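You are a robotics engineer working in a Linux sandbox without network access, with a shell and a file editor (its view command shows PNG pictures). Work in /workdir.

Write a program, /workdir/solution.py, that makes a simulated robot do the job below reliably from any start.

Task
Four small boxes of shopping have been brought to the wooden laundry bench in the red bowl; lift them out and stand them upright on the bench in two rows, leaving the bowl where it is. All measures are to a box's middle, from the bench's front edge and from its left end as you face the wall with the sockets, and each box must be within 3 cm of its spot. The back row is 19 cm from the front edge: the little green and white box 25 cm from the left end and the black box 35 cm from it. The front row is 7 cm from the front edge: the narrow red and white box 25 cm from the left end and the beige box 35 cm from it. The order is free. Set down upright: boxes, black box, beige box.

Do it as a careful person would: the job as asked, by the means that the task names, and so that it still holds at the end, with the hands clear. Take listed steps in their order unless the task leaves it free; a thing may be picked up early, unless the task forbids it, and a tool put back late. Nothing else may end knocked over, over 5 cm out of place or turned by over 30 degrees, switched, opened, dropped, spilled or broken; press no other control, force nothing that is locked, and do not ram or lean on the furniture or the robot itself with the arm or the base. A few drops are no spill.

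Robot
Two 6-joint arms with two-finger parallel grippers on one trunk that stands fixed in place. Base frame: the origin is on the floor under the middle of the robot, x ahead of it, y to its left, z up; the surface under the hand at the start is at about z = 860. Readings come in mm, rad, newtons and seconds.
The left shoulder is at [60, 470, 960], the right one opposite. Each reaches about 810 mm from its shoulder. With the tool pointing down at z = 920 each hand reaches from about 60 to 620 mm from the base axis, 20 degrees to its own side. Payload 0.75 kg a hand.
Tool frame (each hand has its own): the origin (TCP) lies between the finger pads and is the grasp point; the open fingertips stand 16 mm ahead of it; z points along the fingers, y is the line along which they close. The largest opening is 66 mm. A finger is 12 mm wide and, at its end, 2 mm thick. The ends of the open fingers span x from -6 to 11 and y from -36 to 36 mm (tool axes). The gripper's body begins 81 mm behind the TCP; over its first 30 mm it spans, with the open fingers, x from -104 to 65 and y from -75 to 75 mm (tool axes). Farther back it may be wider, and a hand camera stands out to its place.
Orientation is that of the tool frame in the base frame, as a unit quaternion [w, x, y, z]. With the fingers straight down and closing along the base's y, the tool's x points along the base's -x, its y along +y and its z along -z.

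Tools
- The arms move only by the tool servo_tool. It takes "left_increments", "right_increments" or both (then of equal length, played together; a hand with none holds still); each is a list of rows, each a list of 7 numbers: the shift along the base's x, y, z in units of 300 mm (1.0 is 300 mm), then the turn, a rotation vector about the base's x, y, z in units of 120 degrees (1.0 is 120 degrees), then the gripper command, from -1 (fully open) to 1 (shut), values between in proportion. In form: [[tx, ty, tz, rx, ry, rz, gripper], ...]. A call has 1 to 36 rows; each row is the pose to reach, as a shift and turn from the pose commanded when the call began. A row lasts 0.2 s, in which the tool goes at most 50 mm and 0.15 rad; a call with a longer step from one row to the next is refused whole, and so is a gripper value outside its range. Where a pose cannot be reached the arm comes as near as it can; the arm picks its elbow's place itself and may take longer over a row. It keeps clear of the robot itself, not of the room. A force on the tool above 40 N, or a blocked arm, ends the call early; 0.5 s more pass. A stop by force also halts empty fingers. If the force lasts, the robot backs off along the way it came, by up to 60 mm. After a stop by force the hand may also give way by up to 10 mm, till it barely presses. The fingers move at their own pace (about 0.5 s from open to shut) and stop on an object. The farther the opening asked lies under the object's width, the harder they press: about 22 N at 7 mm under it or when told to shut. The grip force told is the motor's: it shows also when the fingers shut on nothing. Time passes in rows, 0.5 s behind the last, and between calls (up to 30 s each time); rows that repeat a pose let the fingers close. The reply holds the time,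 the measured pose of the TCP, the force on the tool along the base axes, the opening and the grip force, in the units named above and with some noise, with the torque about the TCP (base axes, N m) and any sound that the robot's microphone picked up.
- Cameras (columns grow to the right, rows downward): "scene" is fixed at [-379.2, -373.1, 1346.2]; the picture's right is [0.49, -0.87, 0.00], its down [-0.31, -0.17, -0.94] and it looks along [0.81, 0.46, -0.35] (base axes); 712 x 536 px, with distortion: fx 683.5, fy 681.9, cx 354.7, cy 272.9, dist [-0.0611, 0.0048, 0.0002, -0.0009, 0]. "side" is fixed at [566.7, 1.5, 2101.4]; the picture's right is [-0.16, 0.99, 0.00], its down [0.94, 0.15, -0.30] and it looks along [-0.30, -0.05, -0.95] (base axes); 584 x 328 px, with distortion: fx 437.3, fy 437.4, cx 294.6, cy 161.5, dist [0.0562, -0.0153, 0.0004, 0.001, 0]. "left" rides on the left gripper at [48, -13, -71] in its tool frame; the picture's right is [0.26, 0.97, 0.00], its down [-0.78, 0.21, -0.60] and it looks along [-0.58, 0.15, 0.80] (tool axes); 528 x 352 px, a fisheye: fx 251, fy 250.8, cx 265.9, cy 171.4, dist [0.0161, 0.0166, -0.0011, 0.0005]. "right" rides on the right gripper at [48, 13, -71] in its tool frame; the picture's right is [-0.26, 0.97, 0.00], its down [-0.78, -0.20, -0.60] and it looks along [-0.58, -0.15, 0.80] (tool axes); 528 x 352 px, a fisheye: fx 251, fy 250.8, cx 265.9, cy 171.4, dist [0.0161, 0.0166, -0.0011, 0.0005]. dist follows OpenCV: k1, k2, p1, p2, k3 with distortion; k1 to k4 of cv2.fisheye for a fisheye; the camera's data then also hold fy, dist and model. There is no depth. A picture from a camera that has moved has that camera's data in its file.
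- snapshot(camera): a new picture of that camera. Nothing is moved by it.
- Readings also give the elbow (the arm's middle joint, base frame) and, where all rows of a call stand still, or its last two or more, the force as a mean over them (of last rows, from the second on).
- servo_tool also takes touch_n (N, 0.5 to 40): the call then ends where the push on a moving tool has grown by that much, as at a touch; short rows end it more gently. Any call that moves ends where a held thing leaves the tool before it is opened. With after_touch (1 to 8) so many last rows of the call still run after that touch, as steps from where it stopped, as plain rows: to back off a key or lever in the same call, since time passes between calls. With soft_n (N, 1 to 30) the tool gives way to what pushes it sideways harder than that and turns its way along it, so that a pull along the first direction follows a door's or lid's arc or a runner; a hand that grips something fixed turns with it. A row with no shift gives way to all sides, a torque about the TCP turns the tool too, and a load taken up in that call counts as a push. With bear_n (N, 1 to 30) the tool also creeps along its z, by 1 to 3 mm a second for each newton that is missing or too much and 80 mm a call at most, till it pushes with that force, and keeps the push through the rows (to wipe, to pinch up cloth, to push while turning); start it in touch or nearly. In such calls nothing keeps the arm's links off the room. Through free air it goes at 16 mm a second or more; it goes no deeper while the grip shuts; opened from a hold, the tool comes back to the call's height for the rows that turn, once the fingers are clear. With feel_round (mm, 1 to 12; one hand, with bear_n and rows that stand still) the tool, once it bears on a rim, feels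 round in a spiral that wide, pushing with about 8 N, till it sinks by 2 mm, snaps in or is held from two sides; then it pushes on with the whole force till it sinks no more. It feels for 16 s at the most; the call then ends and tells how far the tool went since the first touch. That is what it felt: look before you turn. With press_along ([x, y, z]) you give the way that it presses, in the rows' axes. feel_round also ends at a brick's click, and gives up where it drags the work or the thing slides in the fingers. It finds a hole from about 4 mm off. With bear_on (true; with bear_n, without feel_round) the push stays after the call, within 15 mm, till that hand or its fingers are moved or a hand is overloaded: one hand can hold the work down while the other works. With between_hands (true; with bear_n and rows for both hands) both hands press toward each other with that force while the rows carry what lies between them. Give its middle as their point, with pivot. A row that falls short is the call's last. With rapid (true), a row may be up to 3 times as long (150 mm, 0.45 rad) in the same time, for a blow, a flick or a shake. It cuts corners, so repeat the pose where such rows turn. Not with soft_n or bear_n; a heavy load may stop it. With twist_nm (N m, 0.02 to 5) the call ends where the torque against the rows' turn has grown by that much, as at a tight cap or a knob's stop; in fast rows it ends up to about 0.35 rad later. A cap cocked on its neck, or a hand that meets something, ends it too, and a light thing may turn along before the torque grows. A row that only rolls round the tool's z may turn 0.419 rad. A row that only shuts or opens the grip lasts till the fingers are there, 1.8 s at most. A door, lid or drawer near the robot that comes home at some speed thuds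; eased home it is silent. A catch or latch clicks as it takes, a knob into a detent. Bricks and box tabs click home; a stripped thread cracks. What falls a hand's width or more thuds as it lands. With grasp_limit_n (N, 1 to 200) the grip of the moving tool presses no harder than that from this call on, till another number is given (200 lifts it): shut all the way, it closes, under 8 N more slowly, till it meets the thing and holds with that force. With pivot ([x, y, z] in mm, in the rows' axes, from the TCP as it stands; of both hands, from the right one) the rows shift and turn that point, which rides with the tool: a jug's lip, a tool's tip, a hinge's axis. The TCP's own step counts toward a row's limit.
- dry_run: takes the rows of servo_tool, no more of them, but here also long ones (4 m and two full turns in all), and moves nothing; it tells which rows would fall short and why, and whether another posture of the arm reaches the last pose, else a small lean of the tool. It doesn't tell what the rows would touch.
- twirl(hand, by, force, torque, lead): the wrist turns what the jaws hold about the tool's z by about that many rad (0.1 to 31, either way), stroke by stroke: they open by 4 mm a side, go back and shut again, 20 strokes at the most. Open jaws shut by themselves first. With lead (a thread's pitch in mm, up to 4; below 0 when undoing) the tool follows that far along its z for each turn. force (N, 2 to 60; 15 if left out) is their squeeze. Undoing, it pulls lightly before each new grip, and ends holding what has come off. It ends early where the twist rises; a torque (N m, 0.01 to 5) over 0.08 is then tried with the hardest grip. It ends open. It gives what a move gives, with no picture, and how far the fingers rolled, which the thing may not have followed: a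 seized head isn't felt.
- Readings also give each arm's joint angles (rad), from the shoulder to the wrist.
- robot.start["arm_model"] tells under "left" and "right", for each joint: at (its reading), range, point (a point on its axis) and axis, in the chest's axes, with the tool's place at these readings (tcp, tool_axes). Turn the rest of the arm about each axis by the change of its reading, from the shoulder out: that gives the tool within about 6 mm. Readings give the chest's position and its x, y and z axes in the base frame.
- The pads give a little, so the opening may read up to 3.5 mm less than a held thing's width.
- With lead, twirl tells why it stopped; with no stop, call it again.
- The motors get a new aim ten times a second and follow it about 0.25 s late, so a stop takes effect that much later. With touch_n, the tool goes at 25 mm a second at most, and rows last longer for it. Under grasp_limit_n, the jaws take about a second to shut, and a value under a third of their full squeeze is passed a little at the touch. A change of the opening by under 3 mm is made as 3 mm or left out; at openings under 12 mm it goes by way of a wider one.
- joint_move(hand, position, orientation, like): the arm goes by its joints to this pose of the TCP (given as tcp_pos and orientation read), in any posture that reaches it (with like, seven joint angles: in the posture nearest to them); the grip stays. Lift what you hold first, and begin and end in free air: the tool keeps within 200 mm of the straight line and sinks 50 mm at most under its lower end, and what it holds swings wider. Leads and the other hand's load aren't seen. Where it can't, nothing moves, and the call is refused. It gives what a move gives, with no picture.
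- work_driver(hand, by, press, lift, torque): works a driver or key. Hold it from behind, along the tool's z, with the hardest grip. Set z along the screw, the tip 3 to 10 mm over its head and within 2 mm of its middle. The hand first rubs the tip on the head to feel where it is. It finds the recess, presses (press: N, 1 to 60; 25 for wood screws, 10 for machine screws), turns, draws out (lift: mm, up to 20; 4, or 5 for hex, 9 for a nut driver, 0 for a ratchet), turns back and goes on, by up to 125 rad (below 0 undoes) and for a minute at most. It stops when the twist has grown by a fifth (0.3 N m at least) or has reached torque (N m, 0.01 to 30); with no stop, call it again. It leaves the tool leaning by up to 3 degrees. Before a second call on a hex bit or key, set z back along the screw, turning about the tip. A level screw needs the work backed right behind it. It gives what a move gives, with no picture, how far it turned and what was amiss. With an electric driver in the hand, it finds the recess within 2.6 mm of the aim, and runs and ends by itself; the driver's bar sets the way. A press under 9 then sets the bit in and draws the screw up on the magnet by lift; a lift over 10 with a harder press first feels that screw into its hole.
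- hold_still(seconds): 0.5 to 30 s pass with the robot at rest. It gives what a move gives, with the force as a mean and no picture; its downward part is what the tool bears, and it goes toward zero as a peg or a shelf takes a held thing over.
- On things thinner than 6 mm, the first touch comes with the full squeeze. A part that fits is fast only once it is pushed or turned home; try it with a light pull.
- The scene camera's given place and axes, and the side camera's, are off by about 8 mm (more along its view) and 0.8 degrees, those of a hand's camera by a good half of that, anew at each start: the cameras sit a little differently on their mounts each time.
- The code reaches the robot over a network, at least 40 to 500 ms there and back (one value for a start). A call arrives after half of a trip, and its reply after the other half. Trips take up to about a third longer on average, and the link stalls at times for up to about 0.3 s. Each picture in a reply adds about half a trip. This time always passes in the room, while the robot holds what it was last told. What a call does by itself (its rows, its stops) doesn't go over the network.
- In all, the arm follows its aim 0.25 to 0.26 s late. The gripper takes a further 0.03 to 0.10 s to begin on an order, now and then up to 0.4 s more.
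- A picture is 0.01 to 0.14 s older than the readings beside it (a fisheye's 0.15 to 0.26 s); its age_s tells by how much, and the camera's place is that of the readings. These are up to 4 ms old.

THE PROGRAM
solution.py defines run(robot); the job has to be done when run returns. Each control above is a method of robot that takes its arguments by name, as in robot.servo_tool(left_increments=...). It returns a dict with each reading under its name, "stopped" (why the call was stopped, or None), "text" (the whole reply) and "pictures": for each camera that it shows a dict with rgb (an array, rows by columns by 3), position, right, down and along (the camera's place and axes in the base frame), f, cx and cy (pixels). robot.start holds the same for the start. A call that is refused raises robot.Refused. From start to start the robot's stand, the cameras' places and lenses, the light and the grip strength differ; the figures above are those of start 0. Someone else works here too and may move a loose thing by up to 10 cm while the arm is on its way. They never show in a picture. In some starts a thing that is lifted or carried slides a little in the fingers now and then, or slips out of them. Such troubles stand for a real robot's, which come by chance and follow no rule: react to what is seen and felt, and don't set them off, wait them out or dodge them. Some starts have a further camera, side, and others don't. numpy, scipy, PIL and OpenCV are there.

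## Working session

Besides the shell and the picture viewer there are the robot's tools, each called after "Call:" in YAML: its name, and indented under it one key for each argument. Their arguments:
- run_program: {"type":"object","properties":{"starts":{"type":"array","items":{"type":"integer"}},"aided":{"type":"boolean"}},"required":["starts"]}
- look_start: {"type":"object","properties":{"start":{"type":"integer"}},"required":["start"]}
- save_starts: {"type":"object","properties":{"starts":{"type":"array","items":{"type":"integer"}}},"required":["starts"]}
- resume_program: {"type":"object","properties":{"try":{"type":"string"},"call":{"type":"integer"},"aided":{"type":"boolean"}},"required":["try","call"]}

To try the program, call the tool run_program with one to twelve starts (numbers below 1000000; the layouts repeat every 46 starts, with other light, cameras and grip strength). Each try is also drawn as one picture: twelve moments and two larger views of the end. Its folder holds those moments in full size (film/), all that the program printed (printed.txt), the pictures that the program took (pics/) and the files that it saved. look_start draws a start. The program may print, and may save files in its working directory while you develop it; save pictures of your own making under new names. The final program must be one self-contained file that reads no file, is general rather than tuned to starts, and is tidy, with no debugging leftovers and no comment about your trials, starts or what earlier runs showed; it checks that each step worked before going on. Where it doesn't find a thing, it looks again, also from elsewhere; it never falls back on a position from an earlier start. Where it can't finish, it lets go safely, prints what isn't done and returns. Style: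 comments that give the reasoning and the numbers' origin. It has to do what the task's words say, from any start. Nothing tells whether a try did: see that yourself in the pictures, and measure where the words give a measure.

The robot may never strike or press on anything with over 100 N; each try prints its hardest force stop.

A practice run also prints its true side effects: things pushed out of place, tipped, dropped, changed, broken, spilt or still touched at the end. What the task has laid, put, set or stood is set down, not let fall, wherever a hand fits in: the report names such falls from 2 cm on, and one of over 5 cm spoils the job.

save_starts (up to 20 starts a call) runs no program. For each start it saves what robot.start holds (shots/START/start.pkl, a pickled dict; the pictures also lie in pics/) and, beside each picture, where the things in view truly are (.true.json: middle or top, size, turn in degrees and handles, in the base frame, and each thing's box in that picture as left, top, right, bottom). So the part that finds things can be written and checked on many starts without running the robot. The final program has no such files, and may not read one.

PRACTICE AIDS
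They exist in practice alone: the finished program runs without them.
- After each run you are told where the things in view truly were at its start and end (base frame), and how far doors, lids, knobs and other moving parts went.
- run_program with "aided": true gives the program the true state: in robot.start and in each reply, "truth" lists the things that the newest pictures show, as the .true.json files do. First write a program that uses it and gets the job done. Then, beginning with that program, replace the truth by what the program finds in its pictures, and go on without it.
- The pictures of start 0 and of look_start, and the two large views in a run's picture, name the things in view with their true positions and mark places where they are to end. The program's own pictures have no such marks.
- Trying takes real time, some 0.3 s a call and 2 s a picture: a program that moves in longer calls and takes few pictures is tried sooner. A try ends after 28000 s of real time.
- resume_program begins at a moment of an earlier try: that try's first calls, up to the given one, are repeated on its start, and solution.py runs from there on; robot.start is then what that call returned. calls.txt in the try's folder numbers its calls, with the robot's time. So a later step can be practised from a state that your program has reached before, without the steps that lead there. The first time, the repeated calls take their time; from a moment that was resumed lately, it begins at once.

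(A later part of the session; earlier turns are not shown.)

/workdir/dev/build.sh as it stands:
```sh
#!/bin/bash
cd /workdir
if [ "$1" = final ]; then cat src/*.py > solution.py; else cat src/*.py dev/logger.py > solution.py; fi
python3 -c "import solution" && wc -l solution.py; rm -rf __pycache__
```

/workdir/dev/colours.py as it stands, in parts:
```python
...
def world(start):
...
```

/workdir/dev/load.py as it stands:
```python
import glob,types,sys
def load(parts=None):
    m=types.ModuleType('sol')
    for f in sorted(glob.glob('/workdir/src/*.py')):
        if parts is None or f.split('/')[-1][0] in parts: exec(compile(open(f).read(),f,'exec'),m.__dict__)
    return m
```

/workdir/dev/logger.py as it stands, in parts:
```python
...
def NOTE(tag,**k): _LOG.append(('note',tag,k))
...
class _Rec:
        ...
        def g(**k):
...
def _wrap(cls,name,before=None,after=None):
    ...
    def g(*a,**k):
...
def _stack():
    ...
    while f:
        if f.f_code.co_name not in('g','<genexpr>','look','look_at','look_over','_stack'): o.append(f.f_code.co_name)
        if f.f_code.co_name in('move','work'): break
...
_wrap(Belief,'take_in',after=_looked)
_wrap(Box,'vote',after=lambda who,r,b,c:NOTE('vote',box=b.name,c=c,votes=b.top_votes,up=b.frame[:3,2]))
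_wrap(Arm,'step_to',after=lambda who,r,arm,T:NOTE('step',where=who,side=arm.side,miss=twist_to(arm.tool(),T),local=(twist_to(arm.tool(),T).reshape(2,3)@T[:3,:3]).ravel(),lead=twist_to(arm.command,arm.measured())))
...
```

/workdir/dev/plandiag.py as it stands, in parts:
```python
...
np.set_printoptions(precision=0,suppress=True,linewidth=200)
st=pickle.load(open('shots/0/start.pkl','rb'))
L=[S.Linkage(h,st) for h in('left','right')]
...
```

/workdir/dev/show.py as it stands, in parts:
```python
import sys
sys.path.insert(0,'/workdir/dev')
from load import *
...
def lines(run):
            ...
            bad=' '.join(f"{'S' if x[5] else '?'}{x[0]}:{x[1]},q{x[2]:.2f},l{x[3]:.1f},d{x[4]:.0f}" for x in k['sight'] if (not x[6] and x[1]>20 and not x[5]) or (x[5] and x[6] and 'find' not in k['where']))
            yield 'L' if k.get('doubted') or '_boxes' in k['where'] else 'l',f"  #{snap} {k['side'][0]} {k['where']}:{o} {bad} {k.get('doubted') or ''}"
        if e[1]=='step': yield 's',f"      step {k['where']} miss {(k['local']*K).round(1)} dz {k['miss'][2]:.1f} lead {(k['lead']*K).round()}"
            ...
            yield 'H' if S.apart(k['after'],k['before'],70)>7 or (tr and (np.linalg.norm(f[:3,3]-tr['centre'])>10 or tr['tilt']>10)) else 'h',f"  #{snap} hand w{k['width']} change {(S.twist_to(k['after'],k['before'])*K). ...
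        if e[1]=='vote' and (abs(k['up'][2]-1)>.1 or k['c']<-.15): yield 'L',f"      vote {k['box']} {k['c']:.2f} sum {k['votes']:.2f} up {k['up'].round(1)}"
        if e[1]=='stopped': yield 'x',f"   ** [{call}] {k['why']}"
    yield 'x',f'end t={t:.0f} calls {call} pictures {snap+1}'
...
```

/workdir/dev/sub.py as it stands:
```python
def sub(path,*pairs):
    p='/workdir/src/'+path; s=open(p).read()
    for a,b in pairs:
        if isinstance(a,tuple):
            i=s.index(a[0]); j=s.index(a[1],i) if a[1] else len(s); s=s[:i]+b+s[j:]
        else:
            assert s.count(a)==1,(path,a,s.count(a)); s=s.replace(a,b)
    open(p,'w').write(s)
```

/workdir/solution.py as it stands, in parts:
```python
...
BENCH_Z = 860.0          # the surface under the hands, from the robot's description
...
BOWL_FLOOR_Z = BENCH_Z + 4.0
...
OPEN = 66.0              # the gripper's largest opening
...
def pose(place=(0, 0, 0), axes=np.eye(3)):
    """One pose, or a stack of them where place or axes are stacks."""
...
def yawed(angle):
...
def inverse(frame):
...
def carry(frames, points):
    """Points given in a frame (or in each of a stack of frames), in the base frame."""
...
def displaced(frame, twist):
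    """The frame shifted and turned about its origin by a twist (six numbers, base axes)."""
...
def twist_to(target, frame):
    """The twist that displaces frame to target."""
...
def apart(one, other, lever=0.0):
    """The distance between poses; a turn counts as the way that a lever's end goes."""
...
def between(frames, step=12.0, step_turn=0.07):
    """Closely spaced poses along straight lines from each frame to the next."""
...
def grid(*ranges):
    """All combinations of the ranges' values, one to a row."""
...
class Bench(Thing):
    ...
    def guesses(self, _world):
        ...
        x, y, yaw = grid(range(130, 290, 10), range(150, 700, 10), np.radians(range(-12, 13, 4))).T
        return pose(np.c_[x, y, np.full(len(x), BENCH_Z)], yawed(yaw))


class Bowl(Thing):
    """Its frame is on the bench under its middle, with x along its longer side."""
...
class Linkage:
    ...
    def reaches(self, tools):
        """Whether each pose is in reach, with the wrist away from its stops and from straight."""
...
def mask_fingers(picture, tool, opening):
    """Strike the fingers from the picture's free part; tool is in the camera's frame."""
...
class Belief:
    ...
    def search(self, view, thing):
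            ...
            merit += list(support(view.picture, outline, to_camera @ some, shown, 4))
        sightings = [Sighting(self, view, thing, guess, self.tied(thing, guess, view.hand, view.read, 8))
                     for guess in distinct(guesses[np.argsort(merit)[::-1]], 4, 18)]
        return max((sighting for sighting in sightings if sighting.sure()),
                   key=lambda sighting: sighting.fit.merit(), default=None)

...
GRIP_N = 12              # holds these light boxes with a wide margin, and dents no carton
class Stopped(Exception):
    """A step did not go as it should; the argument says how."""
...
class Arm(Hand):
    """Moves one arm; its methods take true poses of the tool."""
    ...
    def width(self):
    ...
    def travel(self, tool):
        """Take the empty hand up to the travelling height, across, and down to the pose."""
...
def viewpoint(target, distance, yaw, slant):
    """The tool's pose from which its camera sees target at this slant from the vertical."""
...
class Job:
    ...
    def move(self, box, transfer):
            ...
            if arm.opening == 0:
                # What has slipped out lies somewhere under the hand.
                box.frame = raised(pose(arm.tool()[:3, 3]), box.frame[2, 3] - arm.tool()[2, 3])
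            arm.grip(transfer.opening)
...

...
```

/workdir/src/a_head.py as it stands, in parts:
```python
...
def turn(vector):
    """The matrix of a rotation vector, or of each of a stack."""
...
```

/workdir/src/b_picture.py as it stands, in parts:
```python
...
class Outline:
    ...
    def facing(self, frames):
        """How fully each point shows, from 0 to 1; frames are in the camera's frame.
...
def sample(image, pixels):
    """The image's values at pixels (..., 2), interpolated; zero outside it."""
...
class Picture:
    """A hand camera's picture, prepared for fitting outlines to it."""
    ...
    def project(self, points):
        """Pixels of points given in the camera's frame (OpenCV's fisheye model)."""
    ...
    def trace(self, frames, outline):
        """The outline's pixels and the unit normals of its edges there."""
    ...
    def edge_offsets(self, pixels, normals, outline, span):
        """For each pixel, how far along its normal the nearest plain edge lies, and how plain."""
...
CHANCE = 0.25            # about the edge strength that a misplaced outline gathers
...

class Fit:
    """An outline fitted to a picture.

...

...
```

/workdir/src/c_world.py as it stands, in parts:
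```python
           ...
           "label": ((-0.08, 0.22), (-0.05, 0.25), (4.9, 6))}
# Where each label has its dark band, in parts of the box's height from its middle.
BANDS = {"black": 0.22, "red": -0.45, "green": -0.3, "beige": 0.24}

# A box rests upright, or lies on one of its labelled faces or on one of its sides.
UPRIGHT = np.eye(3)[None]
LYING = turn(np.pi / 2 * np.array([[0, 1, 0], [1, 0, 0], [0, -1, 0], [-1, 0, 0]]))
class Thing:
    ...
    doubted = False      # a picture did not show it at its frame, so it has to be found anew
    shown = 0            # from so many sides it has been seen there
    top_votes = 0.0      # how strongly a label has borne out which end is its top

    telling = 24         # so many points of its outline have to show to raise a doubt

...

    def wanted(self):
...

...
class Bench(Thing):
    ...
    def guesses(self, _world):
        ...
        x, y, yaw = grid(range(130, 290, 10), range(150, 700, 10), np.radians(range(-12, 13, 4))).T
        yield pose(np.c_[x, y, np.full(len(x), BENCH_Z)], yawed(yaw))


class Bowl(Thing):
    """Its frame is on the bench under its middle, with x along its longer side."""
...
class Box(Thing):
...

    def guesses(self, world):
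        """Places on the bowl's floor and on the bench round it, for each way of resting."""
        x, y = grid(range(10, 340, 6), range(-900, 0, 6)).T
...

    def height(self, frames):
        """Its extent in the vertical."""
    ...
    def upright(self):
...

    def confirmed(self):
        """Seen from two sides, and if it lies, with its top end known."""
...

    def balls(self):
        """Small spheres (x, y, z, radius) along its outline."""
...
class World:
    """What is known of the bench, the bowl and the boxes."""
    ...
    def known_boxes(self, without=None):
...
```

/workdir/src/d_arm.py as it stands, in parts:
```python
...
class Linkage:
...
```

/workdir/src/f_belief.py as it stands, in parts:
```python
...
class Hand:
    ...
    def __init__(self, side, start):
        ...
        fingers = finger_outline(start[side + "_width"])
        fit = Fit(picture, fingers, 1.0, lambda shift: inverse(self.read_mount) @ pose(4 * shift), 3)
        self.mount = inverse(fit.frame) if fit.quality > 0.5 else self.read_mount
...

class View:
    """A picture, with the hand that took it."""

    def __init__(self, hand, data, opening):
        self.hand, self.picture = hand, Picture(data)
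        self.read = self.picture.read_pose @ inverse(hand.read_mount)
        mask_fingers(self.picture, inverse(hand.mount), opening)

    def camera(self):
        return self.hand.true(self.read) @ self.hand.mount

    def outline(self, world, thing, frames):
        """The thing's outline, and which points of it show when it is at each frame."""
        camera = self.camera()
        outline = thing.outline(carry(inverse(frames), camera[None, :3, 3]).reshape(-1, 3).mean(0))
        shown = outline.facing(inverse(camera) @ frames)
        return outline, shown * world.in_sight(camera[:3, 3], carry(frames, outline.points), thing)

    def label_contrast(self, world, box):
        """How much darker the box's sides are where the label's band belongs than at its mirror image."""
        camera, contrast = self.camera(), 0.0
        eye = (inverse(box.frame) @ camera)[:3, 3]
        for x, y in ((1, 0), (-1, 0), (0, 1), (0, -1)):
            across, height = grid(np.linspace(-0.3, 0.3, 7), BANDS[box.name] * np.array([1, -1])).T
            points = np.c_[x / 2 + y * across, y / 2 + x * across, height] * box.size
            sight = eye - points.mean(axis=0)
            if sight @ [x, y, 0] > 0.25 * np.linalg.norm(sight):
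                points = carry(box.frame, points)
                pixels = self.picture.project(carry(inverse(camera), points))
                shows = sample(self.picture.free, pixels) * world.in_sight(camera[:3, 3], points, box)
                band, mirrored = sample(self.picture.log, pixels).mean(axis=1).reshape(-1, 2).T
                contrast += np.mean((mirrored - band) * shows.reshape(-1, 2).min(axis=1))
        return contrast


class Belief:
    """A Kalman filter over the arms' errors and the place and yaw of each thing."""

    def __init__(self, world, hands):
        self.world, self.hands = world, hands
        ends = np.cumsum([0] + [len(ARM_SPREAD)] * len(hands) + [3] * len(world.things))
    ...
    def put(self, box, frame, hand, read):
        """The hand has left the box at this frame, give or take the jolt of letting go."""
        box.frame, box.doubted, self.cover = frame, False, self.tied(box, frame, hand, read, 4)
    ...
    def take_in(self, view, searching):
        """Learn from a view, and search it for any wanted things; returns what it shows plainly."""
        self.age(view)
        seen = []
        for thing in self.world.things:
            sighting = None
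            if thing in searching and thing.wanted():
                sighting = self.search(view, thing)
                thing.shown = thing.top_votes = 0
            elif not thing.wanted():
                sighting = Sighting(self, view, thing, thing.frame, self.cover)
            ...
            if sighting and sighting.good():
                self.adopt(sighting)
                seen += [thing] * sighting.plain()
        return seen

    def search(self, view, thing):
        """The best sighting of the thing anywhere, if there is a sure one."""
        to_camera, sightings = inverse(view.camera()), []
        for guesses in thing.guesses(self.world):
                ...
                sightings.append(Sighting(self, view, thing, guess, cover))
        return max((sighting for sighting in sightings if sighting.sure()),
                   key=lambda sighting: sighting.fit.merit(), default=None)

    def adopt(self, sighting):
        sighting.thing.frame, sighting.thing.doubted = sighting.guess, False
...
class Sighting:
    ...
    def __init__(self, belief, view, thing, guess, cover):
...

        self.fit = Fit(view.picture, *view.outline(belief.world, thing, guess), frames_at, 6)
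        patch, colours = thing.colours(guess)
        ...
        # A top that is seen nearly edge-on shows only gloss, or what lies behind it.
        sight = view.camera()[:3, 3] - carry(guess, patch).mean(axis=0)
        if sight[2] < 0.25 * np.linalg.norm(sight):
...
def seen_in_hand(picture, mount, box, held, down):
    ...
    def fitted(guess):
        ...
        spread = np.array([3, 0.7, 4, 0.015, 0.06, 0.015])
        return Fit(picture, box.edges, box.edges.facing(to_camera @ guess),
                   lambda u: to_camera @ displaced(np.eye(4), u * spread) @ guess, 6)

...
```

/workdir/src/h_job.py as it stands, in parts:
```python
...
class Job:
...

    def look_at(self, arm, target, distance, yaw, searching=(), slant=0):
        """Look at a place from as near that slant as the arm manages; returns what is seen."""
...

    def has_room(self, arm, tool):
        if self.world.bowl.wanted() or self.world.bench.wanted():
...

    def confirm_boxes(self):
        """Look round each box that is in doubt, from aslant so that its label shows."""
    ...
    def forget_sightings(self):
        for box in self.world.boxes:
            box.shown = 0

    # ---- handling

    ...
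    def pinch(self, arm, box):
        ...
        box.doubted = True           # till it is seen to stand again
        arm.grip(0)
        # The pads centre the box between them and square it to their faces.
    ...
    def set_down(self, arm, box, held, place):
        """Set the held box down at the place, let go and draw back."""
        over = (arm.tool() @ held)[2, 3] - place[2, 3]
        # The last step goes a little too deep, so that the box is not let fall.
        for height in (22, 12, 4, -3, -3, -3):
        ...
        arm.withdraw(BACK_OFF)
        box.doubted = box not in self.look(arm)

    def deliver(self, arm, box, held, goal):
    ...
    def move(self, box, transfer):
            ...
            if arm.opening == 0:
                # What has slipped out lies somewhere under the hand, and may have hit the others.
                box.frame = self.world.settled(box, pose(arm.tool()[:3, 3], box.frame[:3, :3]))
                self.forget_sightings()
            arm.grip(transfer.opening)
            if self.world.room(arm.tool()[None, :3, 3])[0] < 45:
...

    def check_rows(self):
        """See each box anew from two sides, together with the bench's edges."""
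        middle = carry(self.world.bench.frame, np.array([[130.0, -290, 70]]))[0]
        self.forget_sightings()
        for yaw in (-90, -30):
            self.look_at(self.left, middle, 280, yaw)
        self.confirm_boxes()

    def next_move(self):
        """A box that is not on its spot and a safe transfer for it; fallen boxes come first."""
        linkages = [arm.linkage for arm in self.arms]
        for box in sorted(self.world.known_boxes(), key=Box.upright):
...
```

View /workdir/view/a.png

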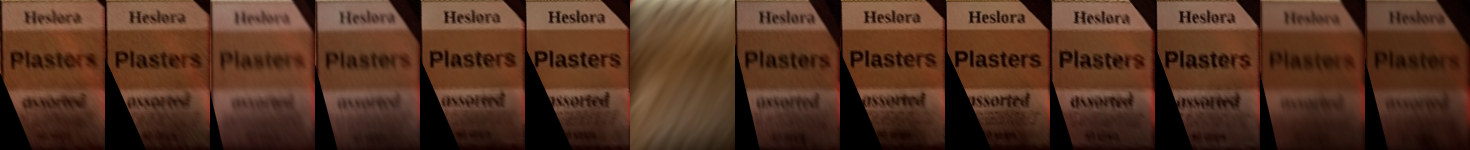

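```bash
cd /workdir; cat > /tmp/e3.py <<'E'
import sys; sys.path.insert(0,'/workdir/dev')
from sub import sub
sub('b_picture.py',
(('class Fit:',''),'''class Overlay:
    """An outline laid over a picture; shown tells how fully each of its points shows.

    frames_at maps deviations, each with a standard spread of one, to the outline's frame
    in the camera's frame.
    """

    def __init__(self, picture, outline, shown, frames_at):
        self.picture, self.outline, self.shown, self.frames_at = picture, outline, shown, frames_at

    def support(self, deviations, blur):
        return support(self.picture, self.outline, self.frames_at(deviations), self.shown, blur)

    def snap(self, deviations, span):
        """Pair the points with the edges that lie within span pixels of them."""
        self.pixels, self.normals = self.picture.trace(self.frames_at(deviations), self.outline)
        self.offsets, plain = self.picture.edge_offsets(self.pixels, self.normals, self.outline, span)
        self.used = self.shown * (sample(self.picture.free, self.pixels) > 0.99)
        # Each is taken as good to only 2 px: neighbours share the errors of shape and lens.
        self.weights = self.used * plain * (plain > CHANCE) / 2

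    def misses(self, deviations):
        pixels = self.picture.project(carry(self.frames_at(deviations), self.outline.points))
        miss = ((pixels - self.pixels) * self.normals).sum(axis=1) - self.offsets
        return self.weights * miss / (1 + miss ** 2) ** 0.25


class Fit:
    """The so many deviations at which the overlays lie best on their pictures' edges."""

    def __init__(self, count, *overlays):
        # First by trials drawn round the best so far, ever closer, as the pictures sharpen.
        draw = np.random.default_rng(0)
        best, cover = np.zeros(count), 1.5 * np.eye(count)
        for blur in (5, 5, 3, 3, 2, 2, 1):
            trials = draw.multivariate_normal(best, cover, 200)
            trials[0] = best
            merit = sum(overlay.support(trials, blur) for overlay in overlays)
            ranked = trials[np.argsort(0.25 * np.square(trials).sum(axis=1) - merit)[:20]]
            best = ranked[0]
            cover = 0.15 * cover + 0.85 * (ranked - best).T @ (ranked - best) / len(ranked)
        # Then by least squares to the edges nearby.
        for span in (4, 2):
            for overlay in overlays:
                overlay.snap(best, span)
            result = least_squares(lambda u: np.hstack([u, *(one.misses(u) for one in overlays)]),
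                                   best, method="lm", max_nfev=60)
            best = result.x
        self.deviations, self.cover = best, inverse(result.jac.T @ result.jac)
        self.frame = overlays[0].frames_at(best)
        self.points = sum(overlay.used.sum() for overlay in overlays)
        self.quality = CHANCE + sum(one.support(best, 1) for one in overlays) / max(self.points, 3)

    def merit(self, par=CHANCE):
        return (self.quality - par) * self.points
'''))
sub('c_world.py',
(('# Where each label has its dark band','# A box rests upright'),'''# Each label's coloured band: its height over the box's middle, in parts of the box's height,
# and weights of log red, green and blue that tell it from the label's white by about 1.
BANDS = {"black": (0.22, (0, -0.7, 0)), "red": (-0.45, (1, -1, 0)),
         "green": (-0.3, (-1, 2, -1)), "beige": (0.22, (0, 3, -3))}

'''),
('''    shown = 0            # from so many sides it has been seen there
    top_votes = 0.0      # how strongly a label has borne out which end is its top

''',''),
(('    def confirmed(self):','    def balls'),''),
('''        yield pose(np.c_[x, y, np.full(len(x), BENCH_Z)], yawed(yaw))


class Bowl''','''        return pose(np.c_[x, y, np.full(len(x), BENCH_Z)], yawed(yaw))


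class Bowl'''),
('''        yield pose(np.c_[x, y, np.full(len(x), BENCH_Z)], yawed(yaw))

    def offset''','''        return pose(np.c_[x, y, np.full(len(x), BENCH_Z)], yawed(yaw))

    def offset'''),
(('''    def guesses(self, world):
        """Places on the bowl's floor''','    def height'),'''    def guesses(self, world, attitude=UPRIGHT[0]):
        """Places on the bowl's floor and on the bench round it."""
        x, y = grid(range(10, 340, 6), range(-900, 0, 6)).T
        places = carry(world.bench.frame, np.c_[x, y, np.full(len(x), self.height(attitude) / 2)])
        offset = world.bowl.offset(places)
        places[offset < 45, 2] += BOWL_FLOOR_Z - BENCH_Z
        places = places[(offset < 40) | (offset > 70)]
        return pose(places[:, None], yawed(np.radians(range(-90, 90, 15))) @ attitude).reshape(-1, 4, 4)

'''))
sub('f_belief.py',
('''        fit = Fit(picture, fingers, 1.0, lambda shift: inverse(self.read_mount) @ pose(4 * shift), 3)''',
'''        fit = Fit(3, Overlay(picture, fingers, 1, lambda u: inverse(self.read_mount) @ pose(4 * u)))'''),
(('class View:','class Belief:'),'''class View:
    """A picture, with the hand that took it and the best guess at its camera's true pose."""

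    def __init__(self, hand, data, opening):
        self.hand, self.picture = hand, Picture(data)
        self.read = self.picture.read_pose @ inverse(hand.read_mount)
        mask_fingers(self.picture, inverse(hand.mount), opening)
        self.update()

    def update(self):
        self.camera = self.hand.true(self.read) @ self.hand.mount
        self.eye, self.to_camera = self.camera[:3, 3], inverse(self.camera)

    def outline(self, world, thing, frames):
        """The thing's outline, and which points of it show when it is at each frame."""
        outline = thing.outline(carry(inverse(frames), self.eye[None]).reshape(-1, 3).mean(axis=0))
        shown = outline.facing(self.to_camera @ frames)
        return outline, shown * world.in_sight(self.eye, carry(frames, outline.points), thing)

    def label_contrast(self, world, box):
        """About 1 where the label shows the box's z to point to its top, -1 if to its foot."""
        level, hue = BANDS[box.name]
        across, height = grid(np.linspace(-0.3, 0.3, 7), (level, -level)).T
        contrast = 0.0
        for x, y in ((1, 0), (-1, 0), (0, 1), (0, -1)):
            points = carry(box.frame, np.c_[x / 2 + y * across, y / 2 + x * across, height] * box.size)
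            sight = self.eye - points.mean(axis=0)
            if sight @ box.frame[:3, :2] @ [x, y] > 0.25 * np.linalg.norm(sight):
                pixels = self.picture.project(carry(self.to_camera, points))
                shows = sample(self.picture.free, pixels) * world.in_sight(self.eye, points, box)
                band, mirrored = (sample(self.picture.log, pixels) @ hue).reshape(-1, 2).T
                contrast += np.mean((band - mirrored) * shows.reshape(-1, 2).min(axis=1))
        return contrast


def likeliest(world, views, thing, guesses):
    """The few distinct guesses that have the thing's colour and lie best on edges."""
    patch, colours = thing.colours(guesses[0])
    if thing.frame is not None:
        guesses = guesses[apart(guesses, thing.frame) < MOVED]
    likeness = [view.picture.likeness(carry(view.to_camera @ guesses, patch), colours) for view in views]
    guesses = guesses[np.max(likeness, axis=0) > 0.7]
    merit = np.zeros(len(guesses))
    for view, first in itertools.product(views, range(0, len(guesses), 1000)):
        some = guesses[first:first + 1000]
        outline, shown = view.outline(world, thing, some)
        merit[first:first + 1000] += support(view.picture, outline, view.to_camera @ some, shown, 4)
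    return distinct(guesses[np.argsort(-merit)], 4, 18)


'''),
('''        self.age(view)
        seen = []
        for thing in self.world.things:
''','''        self.age(view)
        view.update()
        seen = []
        for thing in self.world.things:
'''),
('''                thing.shown = thing.top_votes = 0
''',''),
('''                self.adopt(sighting)
''','''                self.adopt(sighting)
                view.update()
'''),
(('''        to_camera, sightings = inverse(view.camera()), []''','''        return max((sighting'''),'''        sightings = [Sighting(self, view, thing, guess, self.tied(thing, guess, view.hand, view.read, 8))
                     for guess in likeliest(self.world, [view], thing, thing.guesses(self.world))]
'''),
('''    def adopt(self, sighting):''','''    def recover(self, views, box):
        """Find a box that may have fallen over.  That takes views from several sides."""
        spread = np.array([6, 6, 4, 0.1, 0.1, 0.15])         # it may lean on something
        found = []
        for attitude in (*UPRIGHT, *LYING[:2]):
            for guess in likeliest(self.world, views, box, box.guesses(self.world, attitude)):
                fit = Fit(6, *(Overlay(view.picture, *view.outline(self.world, box, guess),
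                                       lambda u, eye=view.to_camera: eye @ displaced(guess, u * spread))
                               for view in views))
                found.append((fit, displaced(guess, fit.deviations * spread)))
        fit, frame = max(found, key=lambda pair: pair[0].merit(0.35), default=(None, None))
        if fit and fit.points >= 50 and fit.quality > 0.48:
            rest = self.world.settled(box, frame)
            self.put(box, rest if apart(frame, rest, 50) < 8 else frame, views[-1].hand, views[-1].read)
            # Only a plain label shows that a box stands on its head.
            if sum(view.label_contrast(self.world, box) for view in views) < -0.6 * frame[2, 2]:
                box.frame = box.frame @ np.diag([1, -1, -1, 1])

    def adopt(self, sighting):'''),
('''        self.fit = Fit(view.picture, *view.outline(belief.world, thing, guess), frames_at, 6)''',
'''        self.fit = Fit(6, Overlay(view.picture, *view.outline(belief.world, thing, guess), frames_at))'''),
('''view.camera()[:3, 3] - carry(guess, patch)''','''view.eye - carry(guess, patch)'''),
('''        return Fit(picture, box.edges, box.edges.facing(to_camera @ guess),
                   lambda u: to_camera @ displaced(np.eye(4), u * spread) @ guess, 6)''',
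'''        return Fit(6, Overlay(picture, box.edges, box.edges.facing(to_camera @ guess),
                              lambda u: to_camera @ displaced(np.eye(4), u * spread) @ guess))'''),
('''"""The hand has left the box at this frame, give or take the jolt of letting go."""''','''"""The hand has left or found the box at this frame, give or take a few mm."""'''))
sub('h_job.py',
(('    def look_at(self, arm','    def has_room'),'''    def view_of(self, arm, target, distance, yaw, slant=0):
        """A view of a place from as near that slant as the arm manages; None if from none."""
        for tried in sorted((4, 12, 20, 30, 40), key=lambda other: abs(other - slant)):
            tool = viewpoint(target, distance, yaw, tried)
            if arm.linkage.reaches(tool[None])[0] and self.has_room(arm, tool):
                self.make_way_for(arm)
                arm.travel(tool)
                return arm.view()
        return None

    def look_at(self, arm, target, distance, yaw, searching=()):
        """Look at a place from steeply above; returns what is seen."""
        view = self.view_of(arm, target, distance, yaw)
        return self.belief.take_in(view, searching) if view else []

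'''),
(('    def confirm_boxes(self):','    # ---- handling'),'''    def survey(self, place):
        """Look at a place from above and, for the labels, aslant; search it for wanted boxes."""
        arm, inward = (self.left, -1) if place[1] > 0 else (self.right, 1)
        views = []
        for yaw, slant in ((-30, 30), (20, 4), (80, 30), (50, 20), (-5, 20), (110, 12)):
            if len(views) < 3 and (view := self.view_of(arm, place, 260, inward * yaw, slant)):
                self.belief.take_in(view, searching=())
                views.append(view)
        for box in self.world.boxes:
            if box.wanted() and len(views) > 1:
                self.belief.recover(views, box)

    def find_boxes(self):
        """Look for the boxes that are wanted: where they last were, then everywhere."""
        for box in self.world.known_boxes():
            if box.doubted:
                self.survey(box.frame[:3, 3])
            if box.doubted:
                box.frame = None
        rows = carry(self.world.bench.frame, grid([130], (-300, -420, -150), [40]))
        for place in (self.world.bowl.frame[:3, 3] + [0, 0, 60], *rows):
            if any(box.wanted() for box in self.world.boxes):
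                self.survey(place)

'''),
('''        box.doubted = box not in self.look(arm)
''','''        # A box that had fallen is looked over once more, to be sure of its top end.
        box.doubted = box not in self.look(arm) or fallen
'''),
('''        over = (arm.tool() @ held)[2, 3] - place[2, 3]
''','''        over, fallen = (arm.tool() @ held)[2, 3] - place[2, 3], not box.upright()
'''),
('''                # What has slipped out lies somewhere under the hand, and may have hit the others.
''','''                # What has slipped out lies somewhere under the hand.
'''),
('''                self.forget_sightings()
            arm.grip''','''            arm.grip'''),
(('    def check_rows(self):','    def next_move'),'''    def check_rows(self):
        """See each box, together with the bench's edges, from two sides or more."""
        middle = carry(self.world.bench.frame, np.array([[130.0, -290, 70]]))[0]
        seen = []
        for yaw in (-90, -30, 20):
            if not set(self.world.boxes) <= set(seen) or yaw < 0:
                seen += self.look_at(self.left, middle, 280, yaw)
        for box in self.world.boxes:
            box.doubted |= box not in seen

'''),
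('''                self.forget_sightings()
            else:''','''                for box in self.world.boxes:
                    box.doubted = not self.on_spot(box)
            else:'''))
s=open('/workdir/dev/logger.py').read()
s=s.replace("_wrap(Box,'vote',after=lambda who,r,b,c:NOTE('vote',box=b.name,c=c,votes=b.top_votes,up=b.frame[:3,2]))","_wrap(Belief,'recover',before=lambda who,B,views,box:NOTE('search',box=box.name,frames={t.name:t.frame for t in B.world.things},cameras=[v.camera for v in views],widths=[v.hand.width() for v in views],mount=views[0].hand.mount),after=lambda who,r,B,views,box:NOTE('recover',box=box.name,frame=None if box.wanted() else box.frame,votes=[] if box.wanted() else [v.label_contrast(B.world,box) for v in views]))")
s=s.replace("'look_over',","'view_of',")
open('/workdir/dev/logger.py','w').write(s)
s=open('/workdir/dev/show.py').read()
i=s.index("        if e[1]=='vote'"); j=s.index("        if e[1]=='stopped'")
s=s[:i]+"""        if e[1]=='recover':
            f=k['frame']; tr=truth.get(NAMES[k['box']])
            yield 'r',f"      recover {k['box']} true {tr and tr['centre']} tilt {tr and tr['tilt']} high {tr and np.diff(tr['foot_top_z'])} "+('NOT FOUND' if f is None else f"err {(f[:3,3]-tr['centre']).round() if tr else ''} up {f[2,:3].round(1)} votes {np.round(k['votes'],2).tolist()}")
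"""+s[j:]
s=s.replace("or '_boxes' in k['where'] ","")
open('/workdir/dev/show.py','w').write(s)
open('/workdir/dev/dropper.py','w').write('''

# ---- development: let boxes go on the way, to practise the recovery
_rng=np.random.default_rng(); _play=Arm.play; _DROPS=[0]
def _drop_play(self,commands,step,rest=2):
    if self.opening==0 and len(commands)>6 and _DROPS[0]<MAXDROPS and _rng.random()<DROPP:
        rows=between([self.command,*commands],20,0.12)[1:36]; k=int(_rng.integers(1,len(rows))); part=rows[:k+2]
        if part[k-1][2,3]>MINZ:
            _DROPS[0]+=1
            tw=twist_to(part,self.command)/np.repeat([300,np.radians(120)],3); g=np.ones(len(part)); g[k-1:]=1-2*min(OPEN,self.width()+8)/OPEN
            self.reading=self.robot.servo_tool(**{self.side+'_increments':np.c_[tw,g].tolist()},grasp_limit_n=GRIP_N); self.command=part[-1]
            raise Stopped(f'test drop at {part[k-1][:3,3].round()}')
    return _play(self,commands,step,rest)
Arm.play=_drop_play
MAXDROPS,DROPP,MINZ=4,0.45,1020
''')
open('/workdir/dev/build.sh','w').write('''#!/bin/bash
cd /workdir
if [ "$1" = final ]; then cat src/*.py > solution.py; else cat src/*.py ${1:+dev/$1.py} dev/logger.py > solution.py; fi
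python3 -c "import solution" && wc -l solution.py; rm -rf __pycache__
''')
E
python3 /tmp/e3.py; cat > dev/rectest.py <<'E'
"""Joint search on logged triples of views: rectest.py RUN:a,b,c:box[:n] ...  (n = leave the true place out)"""
import sys,time
sys.path.insert(0,'/workdir/dev')
from load import *
from lg import *
S=load('abcdef')
NAMES={'black':'black dye box','red':'laces box','green':'floss box','beige':'plasters box'}
FITS=[]
f0=S.Fit.__init__
def f1(s,*a): f0(s,*a); FITS.append(s)
S.Fit.__init__=f1
def looks(run):
    L=read(run); out={}; snap=-1; truth={}; last=L[0][2]
    for i,e in enumerate(L[:-1]):
        if e[0]=='servo_tool': last=e[2]
        if e[0]!='note': truth.update({x['name']:x for x in e[2].get('truth') or []})
        if e[0]=='snapshot':
            snap+=1
            if L[i+1][:2]==('note','look'): out[snap]=(list(e[2]['pictures'].values())[0],L[i+1][2],dict(truth),last)
    st=dict(L[0][2]); st['pictures']={c:{**p,'rgb':cv2.imdecode(p['png'],1)} for c,p in st['pictures'].items()}
    return out,{s:S.Hand(s,st) for s in('left','right')}
def test(run,ids,name,neg=False,cache={}):
    if run not in cache: cache.clear(); cache[run]=looks(run)
    lk,H=cache[run]; w=S.World(); B=S.Belief(w,list(H.values())); views=[]
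    for t in w.things: t.frame=lk[ids[-1]][1]['frames'][t.name]
    for i in ids:
        p,k,truth,last=lk[i]; v=S.View(H[k['side']],{**p,'rgb':cv2.imdecode(p['png'],1)},last[k['side']+'_width'])
        v.camera=w.bowl.frame@S.inverse(k['frames']['bowl'])@k['camera'] if i<8 else k['camera']; v.eye,v.to_camera=v.camera[:3,3],S.inverse(v.camera); views.append(v)
    box=[b for b in w.boxes if b.name==name][0]; tr=truth[NAMES[name]]; box.frame=None if neg else S.pose(np.add(tr['centre'],[30,20,0])); box.doubted=True
    if neg:
        g0=box.guesses; box.guesses=lambda *a:(lambda g:g[np.linalg.norm(g[:,:3,3]-tr['centre'],axis=1)>90])(g0(*a))
    FITS.clear(); t0=time.time(); B.recover(views,box)
    top=sorted(FITS,key=lambda f:-f.merit(.35)); o=''; shown=[]
    for f in top:
        F=views[0].camera@f.frame
        if any(np.linalg.norm(F[:3,3]-G[:3,3])<6 for G in shown) or len(shown)>1: continue
        shown.append(F); o+=f" [n{f.points:.0f} q{f.quality:.2f} m{f.merit(.35):.0f} e{np.linalg.norm(F[:3,3]-tr['centre']):.0f} up{F[2,:3].round(2).tolist()} r{S.apart(F,w.settled(box,F),50):.0f}]"
    print(run,ids,name,'NEG' if neg else f"tilt {tr['tilt']}",'not found' if box.wanted() else 'FOUND votes '+str([round(float(v.label_contrast(w,box)),1) for v in views])+f' up {box.frame[2,2]:.1f}',o,'%.0fs'%(time.time()-t0),flush=True)
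    return views,w,box,[views[0].camera@f.frame for f in top]
if __name__=='__main__':
    for a in sys.argv[1:]:
        run,ids,names,*neg=a.split(':')
        for n in names.split(','): test(run,[int(x) for x in ids.split(',')],n,bool(neg))
E
export OMP_NUM_THREADS=1 OPENBLAS_NUM_THREADS=1; A=black,red,green,beige; (python3 dev/rectest.py 009_start42:20,21,22:red 008_start31:55,56,57:green 009_start40:5,6,7:$A 009_start38:5,6,7:$A 009_start41:5,6,7:$A > /tmp/r1.txt 2>&1 & python3 dev/rectest.py 009_start40:5,6,7:$A:n 009_start42:20,21,22:$A:n 009_start42:23,27,31:red:n > /tmp/r2.txt 2>&1; wait); cat /tmp/r1.txt /tmp/r2.txt
```

```text
009_start42 [20, 21, 22] red tilt 90 FOUND votes [0.0, 0.1, -0.1] up 0.2  [n180 q0.75 m72 e6 up[-0.97, -0.05, -0.24] r13] [n144 q0.41 m9 e39 up[-0.97, 0.2, 0.09] r11] 1s
008_start31 [55, 56, 57] green tilt 90 FOUND votes [0.6, 0.9, 0.0] up 0.0  [n118 q0.56 m25 e3 up[-0.01, 1.0, -0.0] r1] [n102 q0.31 m-4 e19 up[0.15, 0.02, 0.99] r7] 2s
009_start40 [5, 6, 7] black tilt 0 FOUND votes [0.0, 0.0, 0.0] up 1.0  [n147 q0.77 m62 e7 up[-0.01, 0.0, 1.0] r6] [n175 q0.48 m23 e28 up[-0.96, -0.04, -0.26] r14] 2s
009_start40 [5, 6, 7] red tilt 0 FOUND votes [0.0, 0.0, 0.0] up 1.0  [n121 q0.75 m48 e5 up[0.02, 0.01, 1.0] r4] [n128 q0.45 m13 e100 up[-0.98, -0.2, -0.0] r10] 12s
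009_start40 [5, 6, 7] green tilt 0 FOUND votes [0.1, 0.7, 0.0] up -1.0  [n107 q0.73 m41 e7 up[0.07, 0.06, 1.0] r5] [n92 q0.70 m33 e18 up[-0.01, 1.0, 0.08] r5] 2s
009_start40 [5, 6, 7] beige tilt 0 FOUND votes [0.0, 0.0, 0.0] up 1.0  [n93 q0.83 m45 e4 up[-0.07, -0.13, 0.99] r7] [n90 q0.83 m43 e4 up[-0.02, 0.01, 1.0] r2] 2s
009_start38 [5, 6, 7] black tilt 0 FOUND votes [0.1, 0.4, 0.0] up 1.0  [n147 q0.77 m61 e9 up[-0.02, 0.01, 1.0] r6] [n159 q0.58 m36 e26 up[0.16, 0.99, 0.04] r8] 2s
009_start38 [5, 6, 7] red tilt 0 FOUND votes [0.0, 0.1, 0.2] up 1.0  [n121 q0.77 m51 e8 up[0.02, 0.01, 1.0] r3] [n136 q0.44 m12 e87 up[-0.11, 0.99, -0.02] r6] 13s
009_start38 [5, 6, 7] green tilt 0 FOUND votes [0.2, 0.5, 0.7] up -1.0  [n121 q0.70 m43 e9 up[0.06, 0.04, 1.0] r4] [n94 q0.69 m32 e16 up[-0.0, 1.0, 0.07] r4] 2s
009_start38 [5, 6, 7] beige tilt 0 FOUND votes [0.0, 0.0, 0.0] up 1.0  [n91 q0.82 m42 e9 up[-0.01, -0.05, 1.0] r3] [n112 q0.44 m10 e17 up[-0.02, 1.0, 0.02] r2] 1s
009_start41 [5, 6, 7] black tilt 0 FOUND votes [0.6, 0.0, 0.0] up 1.0  [n146 q0.78 m63 e5 up[-0.01, -0.01, 1.0] r4] [n178 q0.50 m26 e13 up[0.06, 0.99, 0.14] r10] 3s
009_start41 [5, 6, 7] red tilt 0 FOUND votes [0.0, 0.0, -0.1] up 1.0  [n121 q0.79 m53 e4 up[0.0, -0.01, 1.0] r4] [n95 q0.42 m7 e66 up[-1.0, 0.1, 0.0] r5] 12s
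009_start41 [5, 6, 7] green tilt 0 FOUND votes [0.4, -0.4, 0.0] up 1.0  [n111 q0.73 m42 e2 up[0.05, 0.02, 1.0] r3] [n80 q0.69 m27 e6 up[0.09, -0.08, 0.99] r6] 2s
009_start41 [5, 6, 7] beige tilt 0 FOUND votes [0.0, 0.0, 0.0] up 1.0  [n110 q0.81 m51 e4 up[0.01, 0.02, 1.0] r3] [n127 q0.50 m19 e17 up[-0.11, 0.9, 0.41] r22] 2s
009_start40 [5, 6, 7] black NEG not found  [n92 q0.39 m3 e122 up[-1.0, 0.02, 0.03] r2] [n27 q0.41 m2 e359 up[0.04, 1.0, 0.0] r2] 11s
009_start40 [5, 6, 7] red NEG not found  [n111 q0.47 m13 e127 up[-0.17, 0.99, -0.0] r8] [n122 q0.44 m11 e113 up[-0.17, 0.99, 0.0] r9] 40s
009_start40 [5, 6, 7] green NEG FOUND votes [-0.0, 0.1, 0.0] up -0.0  [n53 q0.53 m10 e127 up[-1.0, 0.02, 0.01] r1] [n48 q0.52 m8 e126 up[-1.0, 0.03, -0.0] r2] 3s
009_start40 [5, 6, 7] beige NEG not found  [n14 q0.49 m2 e271 up[-0.03, 0.01, 1.0] r2] [n60 q0.33 m-1 e484 up[-1.0, -0.01, -0.02] r1] 17s
009_start42 [20, 21, 22] black NEG not found  [n179 q0.47 m22 e140 up[-0.99, -0.01, 0.11] r6] [n175 q0.44 m16 e104 up[-0.97, -0.22, 0.02] r11] 8s
009_start42 [20, 21, 22] red NEG FOUND votes [0.0, 0.0, 0.0] up 0.3  [n86 q0.53 m15 e132 up[-0.94, 0.0, 0.33] r17] [n32 q0.51 m5 e363 up[0.0, 1.0, 0.01] r0] 50s
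009_start42 [20, 21, 22] green NEG FOUND votes [0.2, 0.2, 0.3] up -0.0  [n133 q0.50 m20 e263 up[-0.99, -0.07, 0.12] r7] [n133 q0.48 m17 e270 up[-0.98, -0.07, -0.17] r9] 3s
009_start42 [20, 21, 22] beige NEG FOUND votes [0.1, 0.0, 0.1] up 0.2  [n181 q0.54 m35 e372 up[-0.98, -0.09, 0.16] r10] [n184 q0.50 m27 e362 up[-0.96, -0.15, 0.23] r14] 9s
009_start42 [23, 27, 31] red NEG not found  [n132 q0.44 m12 e356 up[-0.98, -0.2, -0.0] r10] [n126 q0.43 m10 e379 up[-0.98, 0.18, 0.01] r9] 57s
```

```bash
cd /workdir; cat > /tmp/e4.py <<'E'
import sys; sys.path.insert(0,'/workdir/dev')
from sub import sub
sub('c_world.py',
(('BANDS = {','\n# A box rests upright'),'''BANDS = {"black": (0.22, (0, -0.8, 0)), "red": (-0.45, (0, -0.8, 0)),
         "green": (-0.3, (-0.8, 0, 0)), "beige": (0.22, (0, 3, -3))}
'''))
sub('f_belief.py',
(('''        spread = np.array([6, 6, 4, 0.1''','    def adopt'),'''        best, least = None, 18           # what chance edges gather stays under this merit
        for attitude in (*UPRIGHT, *LYING[:2]):
            # Left free to lean on something, an outline also fits print better: that counts less.
            for guess, (spread, worth) in itertools.product(
                    likeliest(self.world, views, box, box.guesses(self.world, attitude)),
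                    (((5, 5, 0, 0, 0, 0.12), 1), ((6, 6, 5, 0.15, 0.15, 0.12), 0.7))):
                fit = Fit(6, *(Overlay(view.picture, *view.outline(self.world, box, guess),
                                       lambda u, eye=view.to_camera: eye @ displaced(guess, u * spread))
                               for view in views))
                if fit.quality > 0.5 and worth * fit.merit(0.35) > least:
                    best, least = displaced(guess, fit.deviations * spread), worth * fit.merit(0.35)
        if best is not None:
            self.put(box, best, views[-1].hand, views[-1].read)
            # Only a plain label shows that a box stands on its head.
            if sum(view.label_contrast(self.world, box) for view in views) < -0.6 * best[2, 2]:
                box.frame = best @ np.diag([1, -1, -1, 1])

'''))
E
python3 /tmp/e4.py; export OMP_NUM_THREADS=1 OPENBLAS_NUM_THREADS=1; A=green,beige; (python3 dev/rectest.py 009_start42:20,21,22:red 008_start31:55,56,57:green 009_start40:5,6,7:$A 009_start38:5,6,7:$A 009_start41:5,6,7:$A > /tmp/r1.txt 2>&1 & python3 dev/rectest.py 009_start40:5,6,7:green:n 009_start42:20,21,22:red,green,beige:n > /tmp/r2.txt 2>&1; wait); cut -c1-150 /tmp/r1.txt /tmp/r2.txt
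cat > dev/lyingplan.py <<'E'
import sys,pickle,time
sys.path.insert(0,'/workdir/dev')
from load import *
import numpy as np
S=load('abcde')
np.set_printoptions(precision=0,suppress=True,linewidth=200)
st=pickle.load(open('shots/0/start.pkl','rb'))
L=[S.Linkage(h,st) for h in('left','right')]
def desc(T):
    y=T[:3,1]; yaw=np.degrees(np.arctan2(-y[0],y[1])); lean=np.degrees(np.arcsin(-T[2,0]))
    return f'{T[:3,3]} y{yaw:.0f} l{lean:.0f}'
rng=np.random.default_rng(int(sys.argv[1])); names=['black','red','green','beige']
for trial in range(int(sys.argv[2])):
    d=rng.choice([0,50,100]); k=rng.integers(4)
    w=S.World(); w.bench.frame=S.pose((201,330+d,860)); w.bowl.frame=S.pose((360,-250+d,860)); B={b.name:b for b in w.boxes}
    for n,(x,y) in dict(red=(315,-160),green=(405,-160),black=(405,-250),beige=(315,-250)).items():
        b=B[n]; b.frame=S.pose((x,y+d,864+b.size[2]/2)) if names.index(n)>k else w.spots(b)[0]
    b=B[names[k]]
    while True:
        att=[*S.LYING,S.turn([np.pi,0,0])][rng.choice(5,p=[.23,.23,.23,.23,.08])]
        if b.name in('black','beige') and abs(att[2,0])>.5: continue
        b.frame=w.settled(b,S.pose((rng.uniform(240,450),rng.uniform(-300,200)+d,0),S.yawed(rng.uniform(-4,4))@att))
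        if w.box_room(b,b.frame[None])[0]>0 and not 45<w.bowl.offset(b.frame[None,:3,3])[0]<80: break
    o=f"d{d} {b.name} at {b.frame[:3,3]} up{b.frame[2,:3]} top {np.degrees(np.arctan2(b.frame[1,2],b.frame[0,2])):.0f} {'bowl' if w.bowl.offset(b.frame[None,:3,3])[0]<50 else 'bench'} gap {w.box_room(b,b.frame[None])[0]:.0f}:"
    for j in range(4):
        t=time.time(); tr=S.plan(w,L,b)
        if tr is None: o+=' NONE'; break
        o+=f" | {tr.linkage.side[0]} r{S.whole_room(w,b,b.frame,tr):.0f} {desc(b.frame@tr.grip)[-10:]}>{desc(tr.place@tr.grip)} {time.time()-t:.0f}s"
        b.frame=tr.place
        if b.upright(): break
    print(o,flush=True)
E
(timeout 420 python3 dev/lyingplan.py 1 14 > /tmp/r1.txt 2>&1 & timeout 420 python3 dev/lyingplan.py 2 14 > /tmp/r2.txt 2>&1; wait); cat /tmp/r1.txt /tmp/r2.txt
```

```text
009_start42 [20, 21, 22] red tilt 90 FOUND votes [1.0, 0.9, 1.2] up 0.0  [n180 q0.75 m72 e6 up[-0.97, -0.07, -0.25] r13] [n175 q0.70 m62 e3 up[-0.98, 
008_start31 [55, 56, 57] green tilt 90 FOUND votes [0.3, 0.7, 0.0] up -0.0  [n118 q0.56 m25 e2 up[-0.0, 1.0, 0.0] r0] [n126 q0.31 m-5 e17 up[-0.99, 0.
009_start40 [5, 6, 7] green tilt 0 FOUND votes [0.3, -0.0, 0.0] up 1.0  [n107 q0.74 m42 e8 up[0.07, 0.07, 1.0] r5] [n92 q0.71 m33 e18 up[-0.01, 1.0, 0
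009_start40 [5, 6, 7] beige tilt 0 FOUND votes [0.0, 0.0, 0.0] up 1.0  [n90 q0.86 m46 e4 up[-0.06, 0.01, 1.0] r4] [n93 q0.81 m43 e7 up[-0.07, -0.18, 0
009_start38 [5, 6, 7] green tilt 0 FOUND votes [0.7, 0.7, -0.1] up 1.0  [n120 q0.72 m45 e9 up[0.08, 0.11, 0.99] r7] [n100 q0.67 m32 e11 up[0.08, -0.01
009_start38 [5, 6, 7] beige tilt 0 FOUND votes [0.0, 0.0, 0.0] up 1.0  [n91 q0.82 m42 e8 up[0.0, -0.0, 1.0] r0] [n117 q0.50 m18 e20 up[0.09, 0.92, 0.3
009_start41 [5, 6, 7] green tilt 0 FOUND votes [1.0, -0.0, 0.0] up 1.0  [n111 q0.73 m42 e4 up[-0.0, -0.0, 1.0] r0] [n105 q0.58 m25 e6 up[-0.01, 1.0, -
009_start41 [5, 6, 7] beige tilt 0 FOUND votes [0.0, 0.0, 0.0] up 1.0  [n110 q0.81 m51 e4 up[0.01, 0.03, 1.0] r4] [n127 q0.57 m27 e11 up[0.02, 0.89, 0
009_start40 [5, 6, 7] green NEG not found  [n53 q0.53 m9 e127 up[-1.0, -0.0, 0.0] r0] [n48 q0.52 m8 e126 up[-1.0, -0.0, 0.0] r0] 3s
009_start42 [20, 21, 22] red NEG not found  [n86 q0.53 m15 e132 up[-0.94, 0.01, 0.35] r18] [n32 q0.50 m5 e362 up[0.01, 1.0, 0.01] r1] 48s
009_start42 [20, 21, 22] green NEG FOUND votes [-0.0, -0.1, -0.0] up 0.3  [n133 q0.58 m31 e263 up[-0.96, -0.09, 0.25] r14] [n133 q0.53 m23 e270 up[-0.
009_start42 [20, 21, 22] beige NEG FOUND votes [0.2, 0.6, 0.1] up 0.3  [n184 q0.59 m45 e365 up[-0.83, -0.47, 0.28] r29] [n178 q0.54 m35 e374 up[-0.96,
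d50 green at [270. 224. 895.] up[ 0.  0. -1.] top 0 bench gap 54: NONE
d100 red at [295. 175. 885.] up[-1. -0.  0.] top -101 bench gap 56: | l r22  y-101 l15>[260. 161. 889.] y-150 l15 42s | l r22 .] y30 l25>[249. 187. 938.] y30 l-65 42s
d50 red at [442. 112. 920.] up[-0.  0. -1.] top 0 bench gap 12: | l r22 ] y-71 l50>[246. 219. 885.] y90 l-40 74s | l r22 .] y90 l25>[307. 139. 938.] y75 l-65 70s
d100 red at [351.  30. 885.] up[-1.  0.  0.] top 159 bench gap 1: NONE
d50 green at [ 365. -120.  889.] up[ 0. -1. -0.] top -114 bowl gap 1: NONE
d50 green at [ 398. -176.  876.] up[ 1. -0. -0.] top -33 bowl gap 26: NONE
d0 green at [420. 131. 872.] up[-1. -0.  0.] top 173 bench gap 28: | l r12  y173 l-25>[297. 164. 906.] y-150 l65 12s
d0 red at [241.  23. 885.] up[-0.  1.  0.] top 11 bench gap 61: | l r22  y-169 l25>[243. 158. 938.] y-150 l-65 107s
d50 beige at [285.  70. 895.] up[ 0.  1. -0.] top 50 bench gap 5: NONE
d100 beige at [329.  95. 895.] up[ 0. -1.  0.] top -128 bench gap 4: NONE
d50 green at [414. 193. 885.] up[ 0. -1.  0.] top 164 bench gap 35: | l r13  y164 l-25>[353. 153. 906.] y-120 l65 6s
d100 red at [ 411. -154.  889.] up[0. 1. 0.] top -44 bowl gap 12: | r r12 ] y-44 l20>[285. 126. 889.] y60 l20 39s | l r22 .] y60 l15>[285. 186. 889.] y60 l15 44s | l r22 ] y60 l-35>[271. 184. 938.] y-90 l55 0s
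d100 green at [272.  16. 872.] up[ 1. -0. -0.] top -102 bench gap 0: NONE
d100 red at [307. 262. 885.] up[ 0. -1.  0.] top 77 bench gap 97: | l r22 ] y77 l-35>[271. 184. 938.] y-90 l55 0s
d50 green at [ 262. -149.  876.] up[-1. -0.  0.] top 176 bowl gap 2: NONE
d50 green at [ 350. -142.  889.] up[0. 1. 0.] top 87 bowl gap 5: NONE
d50 black at [336. 199. 895.] up[ 0. -1. -0.] top -116 bench gap 106: | l r22 .] y64 l35>[391.  36. 925.] y90 l-55 1s
d50 red at [364. 133. 920.] up[-0.  0. -1.] top 0 bench gap 33: | l r22  y-133 l50>[261. 154. 885.] y-120 l-40 76s | l r22 ] y60 l-35>[271. 134. 938.] y-90 l55 0s
d50 black at [398.  37. 910.] up[ 0. -0. -1.] top 108 bench gap 46: | l r16 ] y-36 l40>[286. 197. 895.] y60 l-50 31s | l r22 .] y60 l35>[391.  36. 925.] y90 l-55 1s
d0 green at [302. 164. 872.] up[-1. -0. -0.] top 130 bench gap 19: | l r11 ] y-50 l10>[366. 140. 880.] y-90 l10 10s | l r21 ] y90 l-30>[238. 175. 906.] y-0 l60 11s
d0 black at [242. 114. 895.] up[-0.  1. -0.] top 91 bench gap 168: | l r22 ] y-89 l35>[391. -14. 925.] y90 l-55 1s
d100 black at [317.  62. 895.] up[-0.  1.  0.] top 44 bench gap 26: | l r21  y-136 l30>[257. 181. 925.] y-135 l-60 24s
d100 black at [303. 107. 895.] up[-0.  1. -0.] top 172 bench gap 89: | l r22 .] y-8 l35>[391.  86. 925.] y90 l-55 1s
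d100 beige at [252. -95. 914.] up[-0. -0. -1.] top 176 bowl gap 1: NONE
d100 beige at [251. 288. 895.] up[ 0. -1. -0.] top 143 bench gap 42: NONE
```

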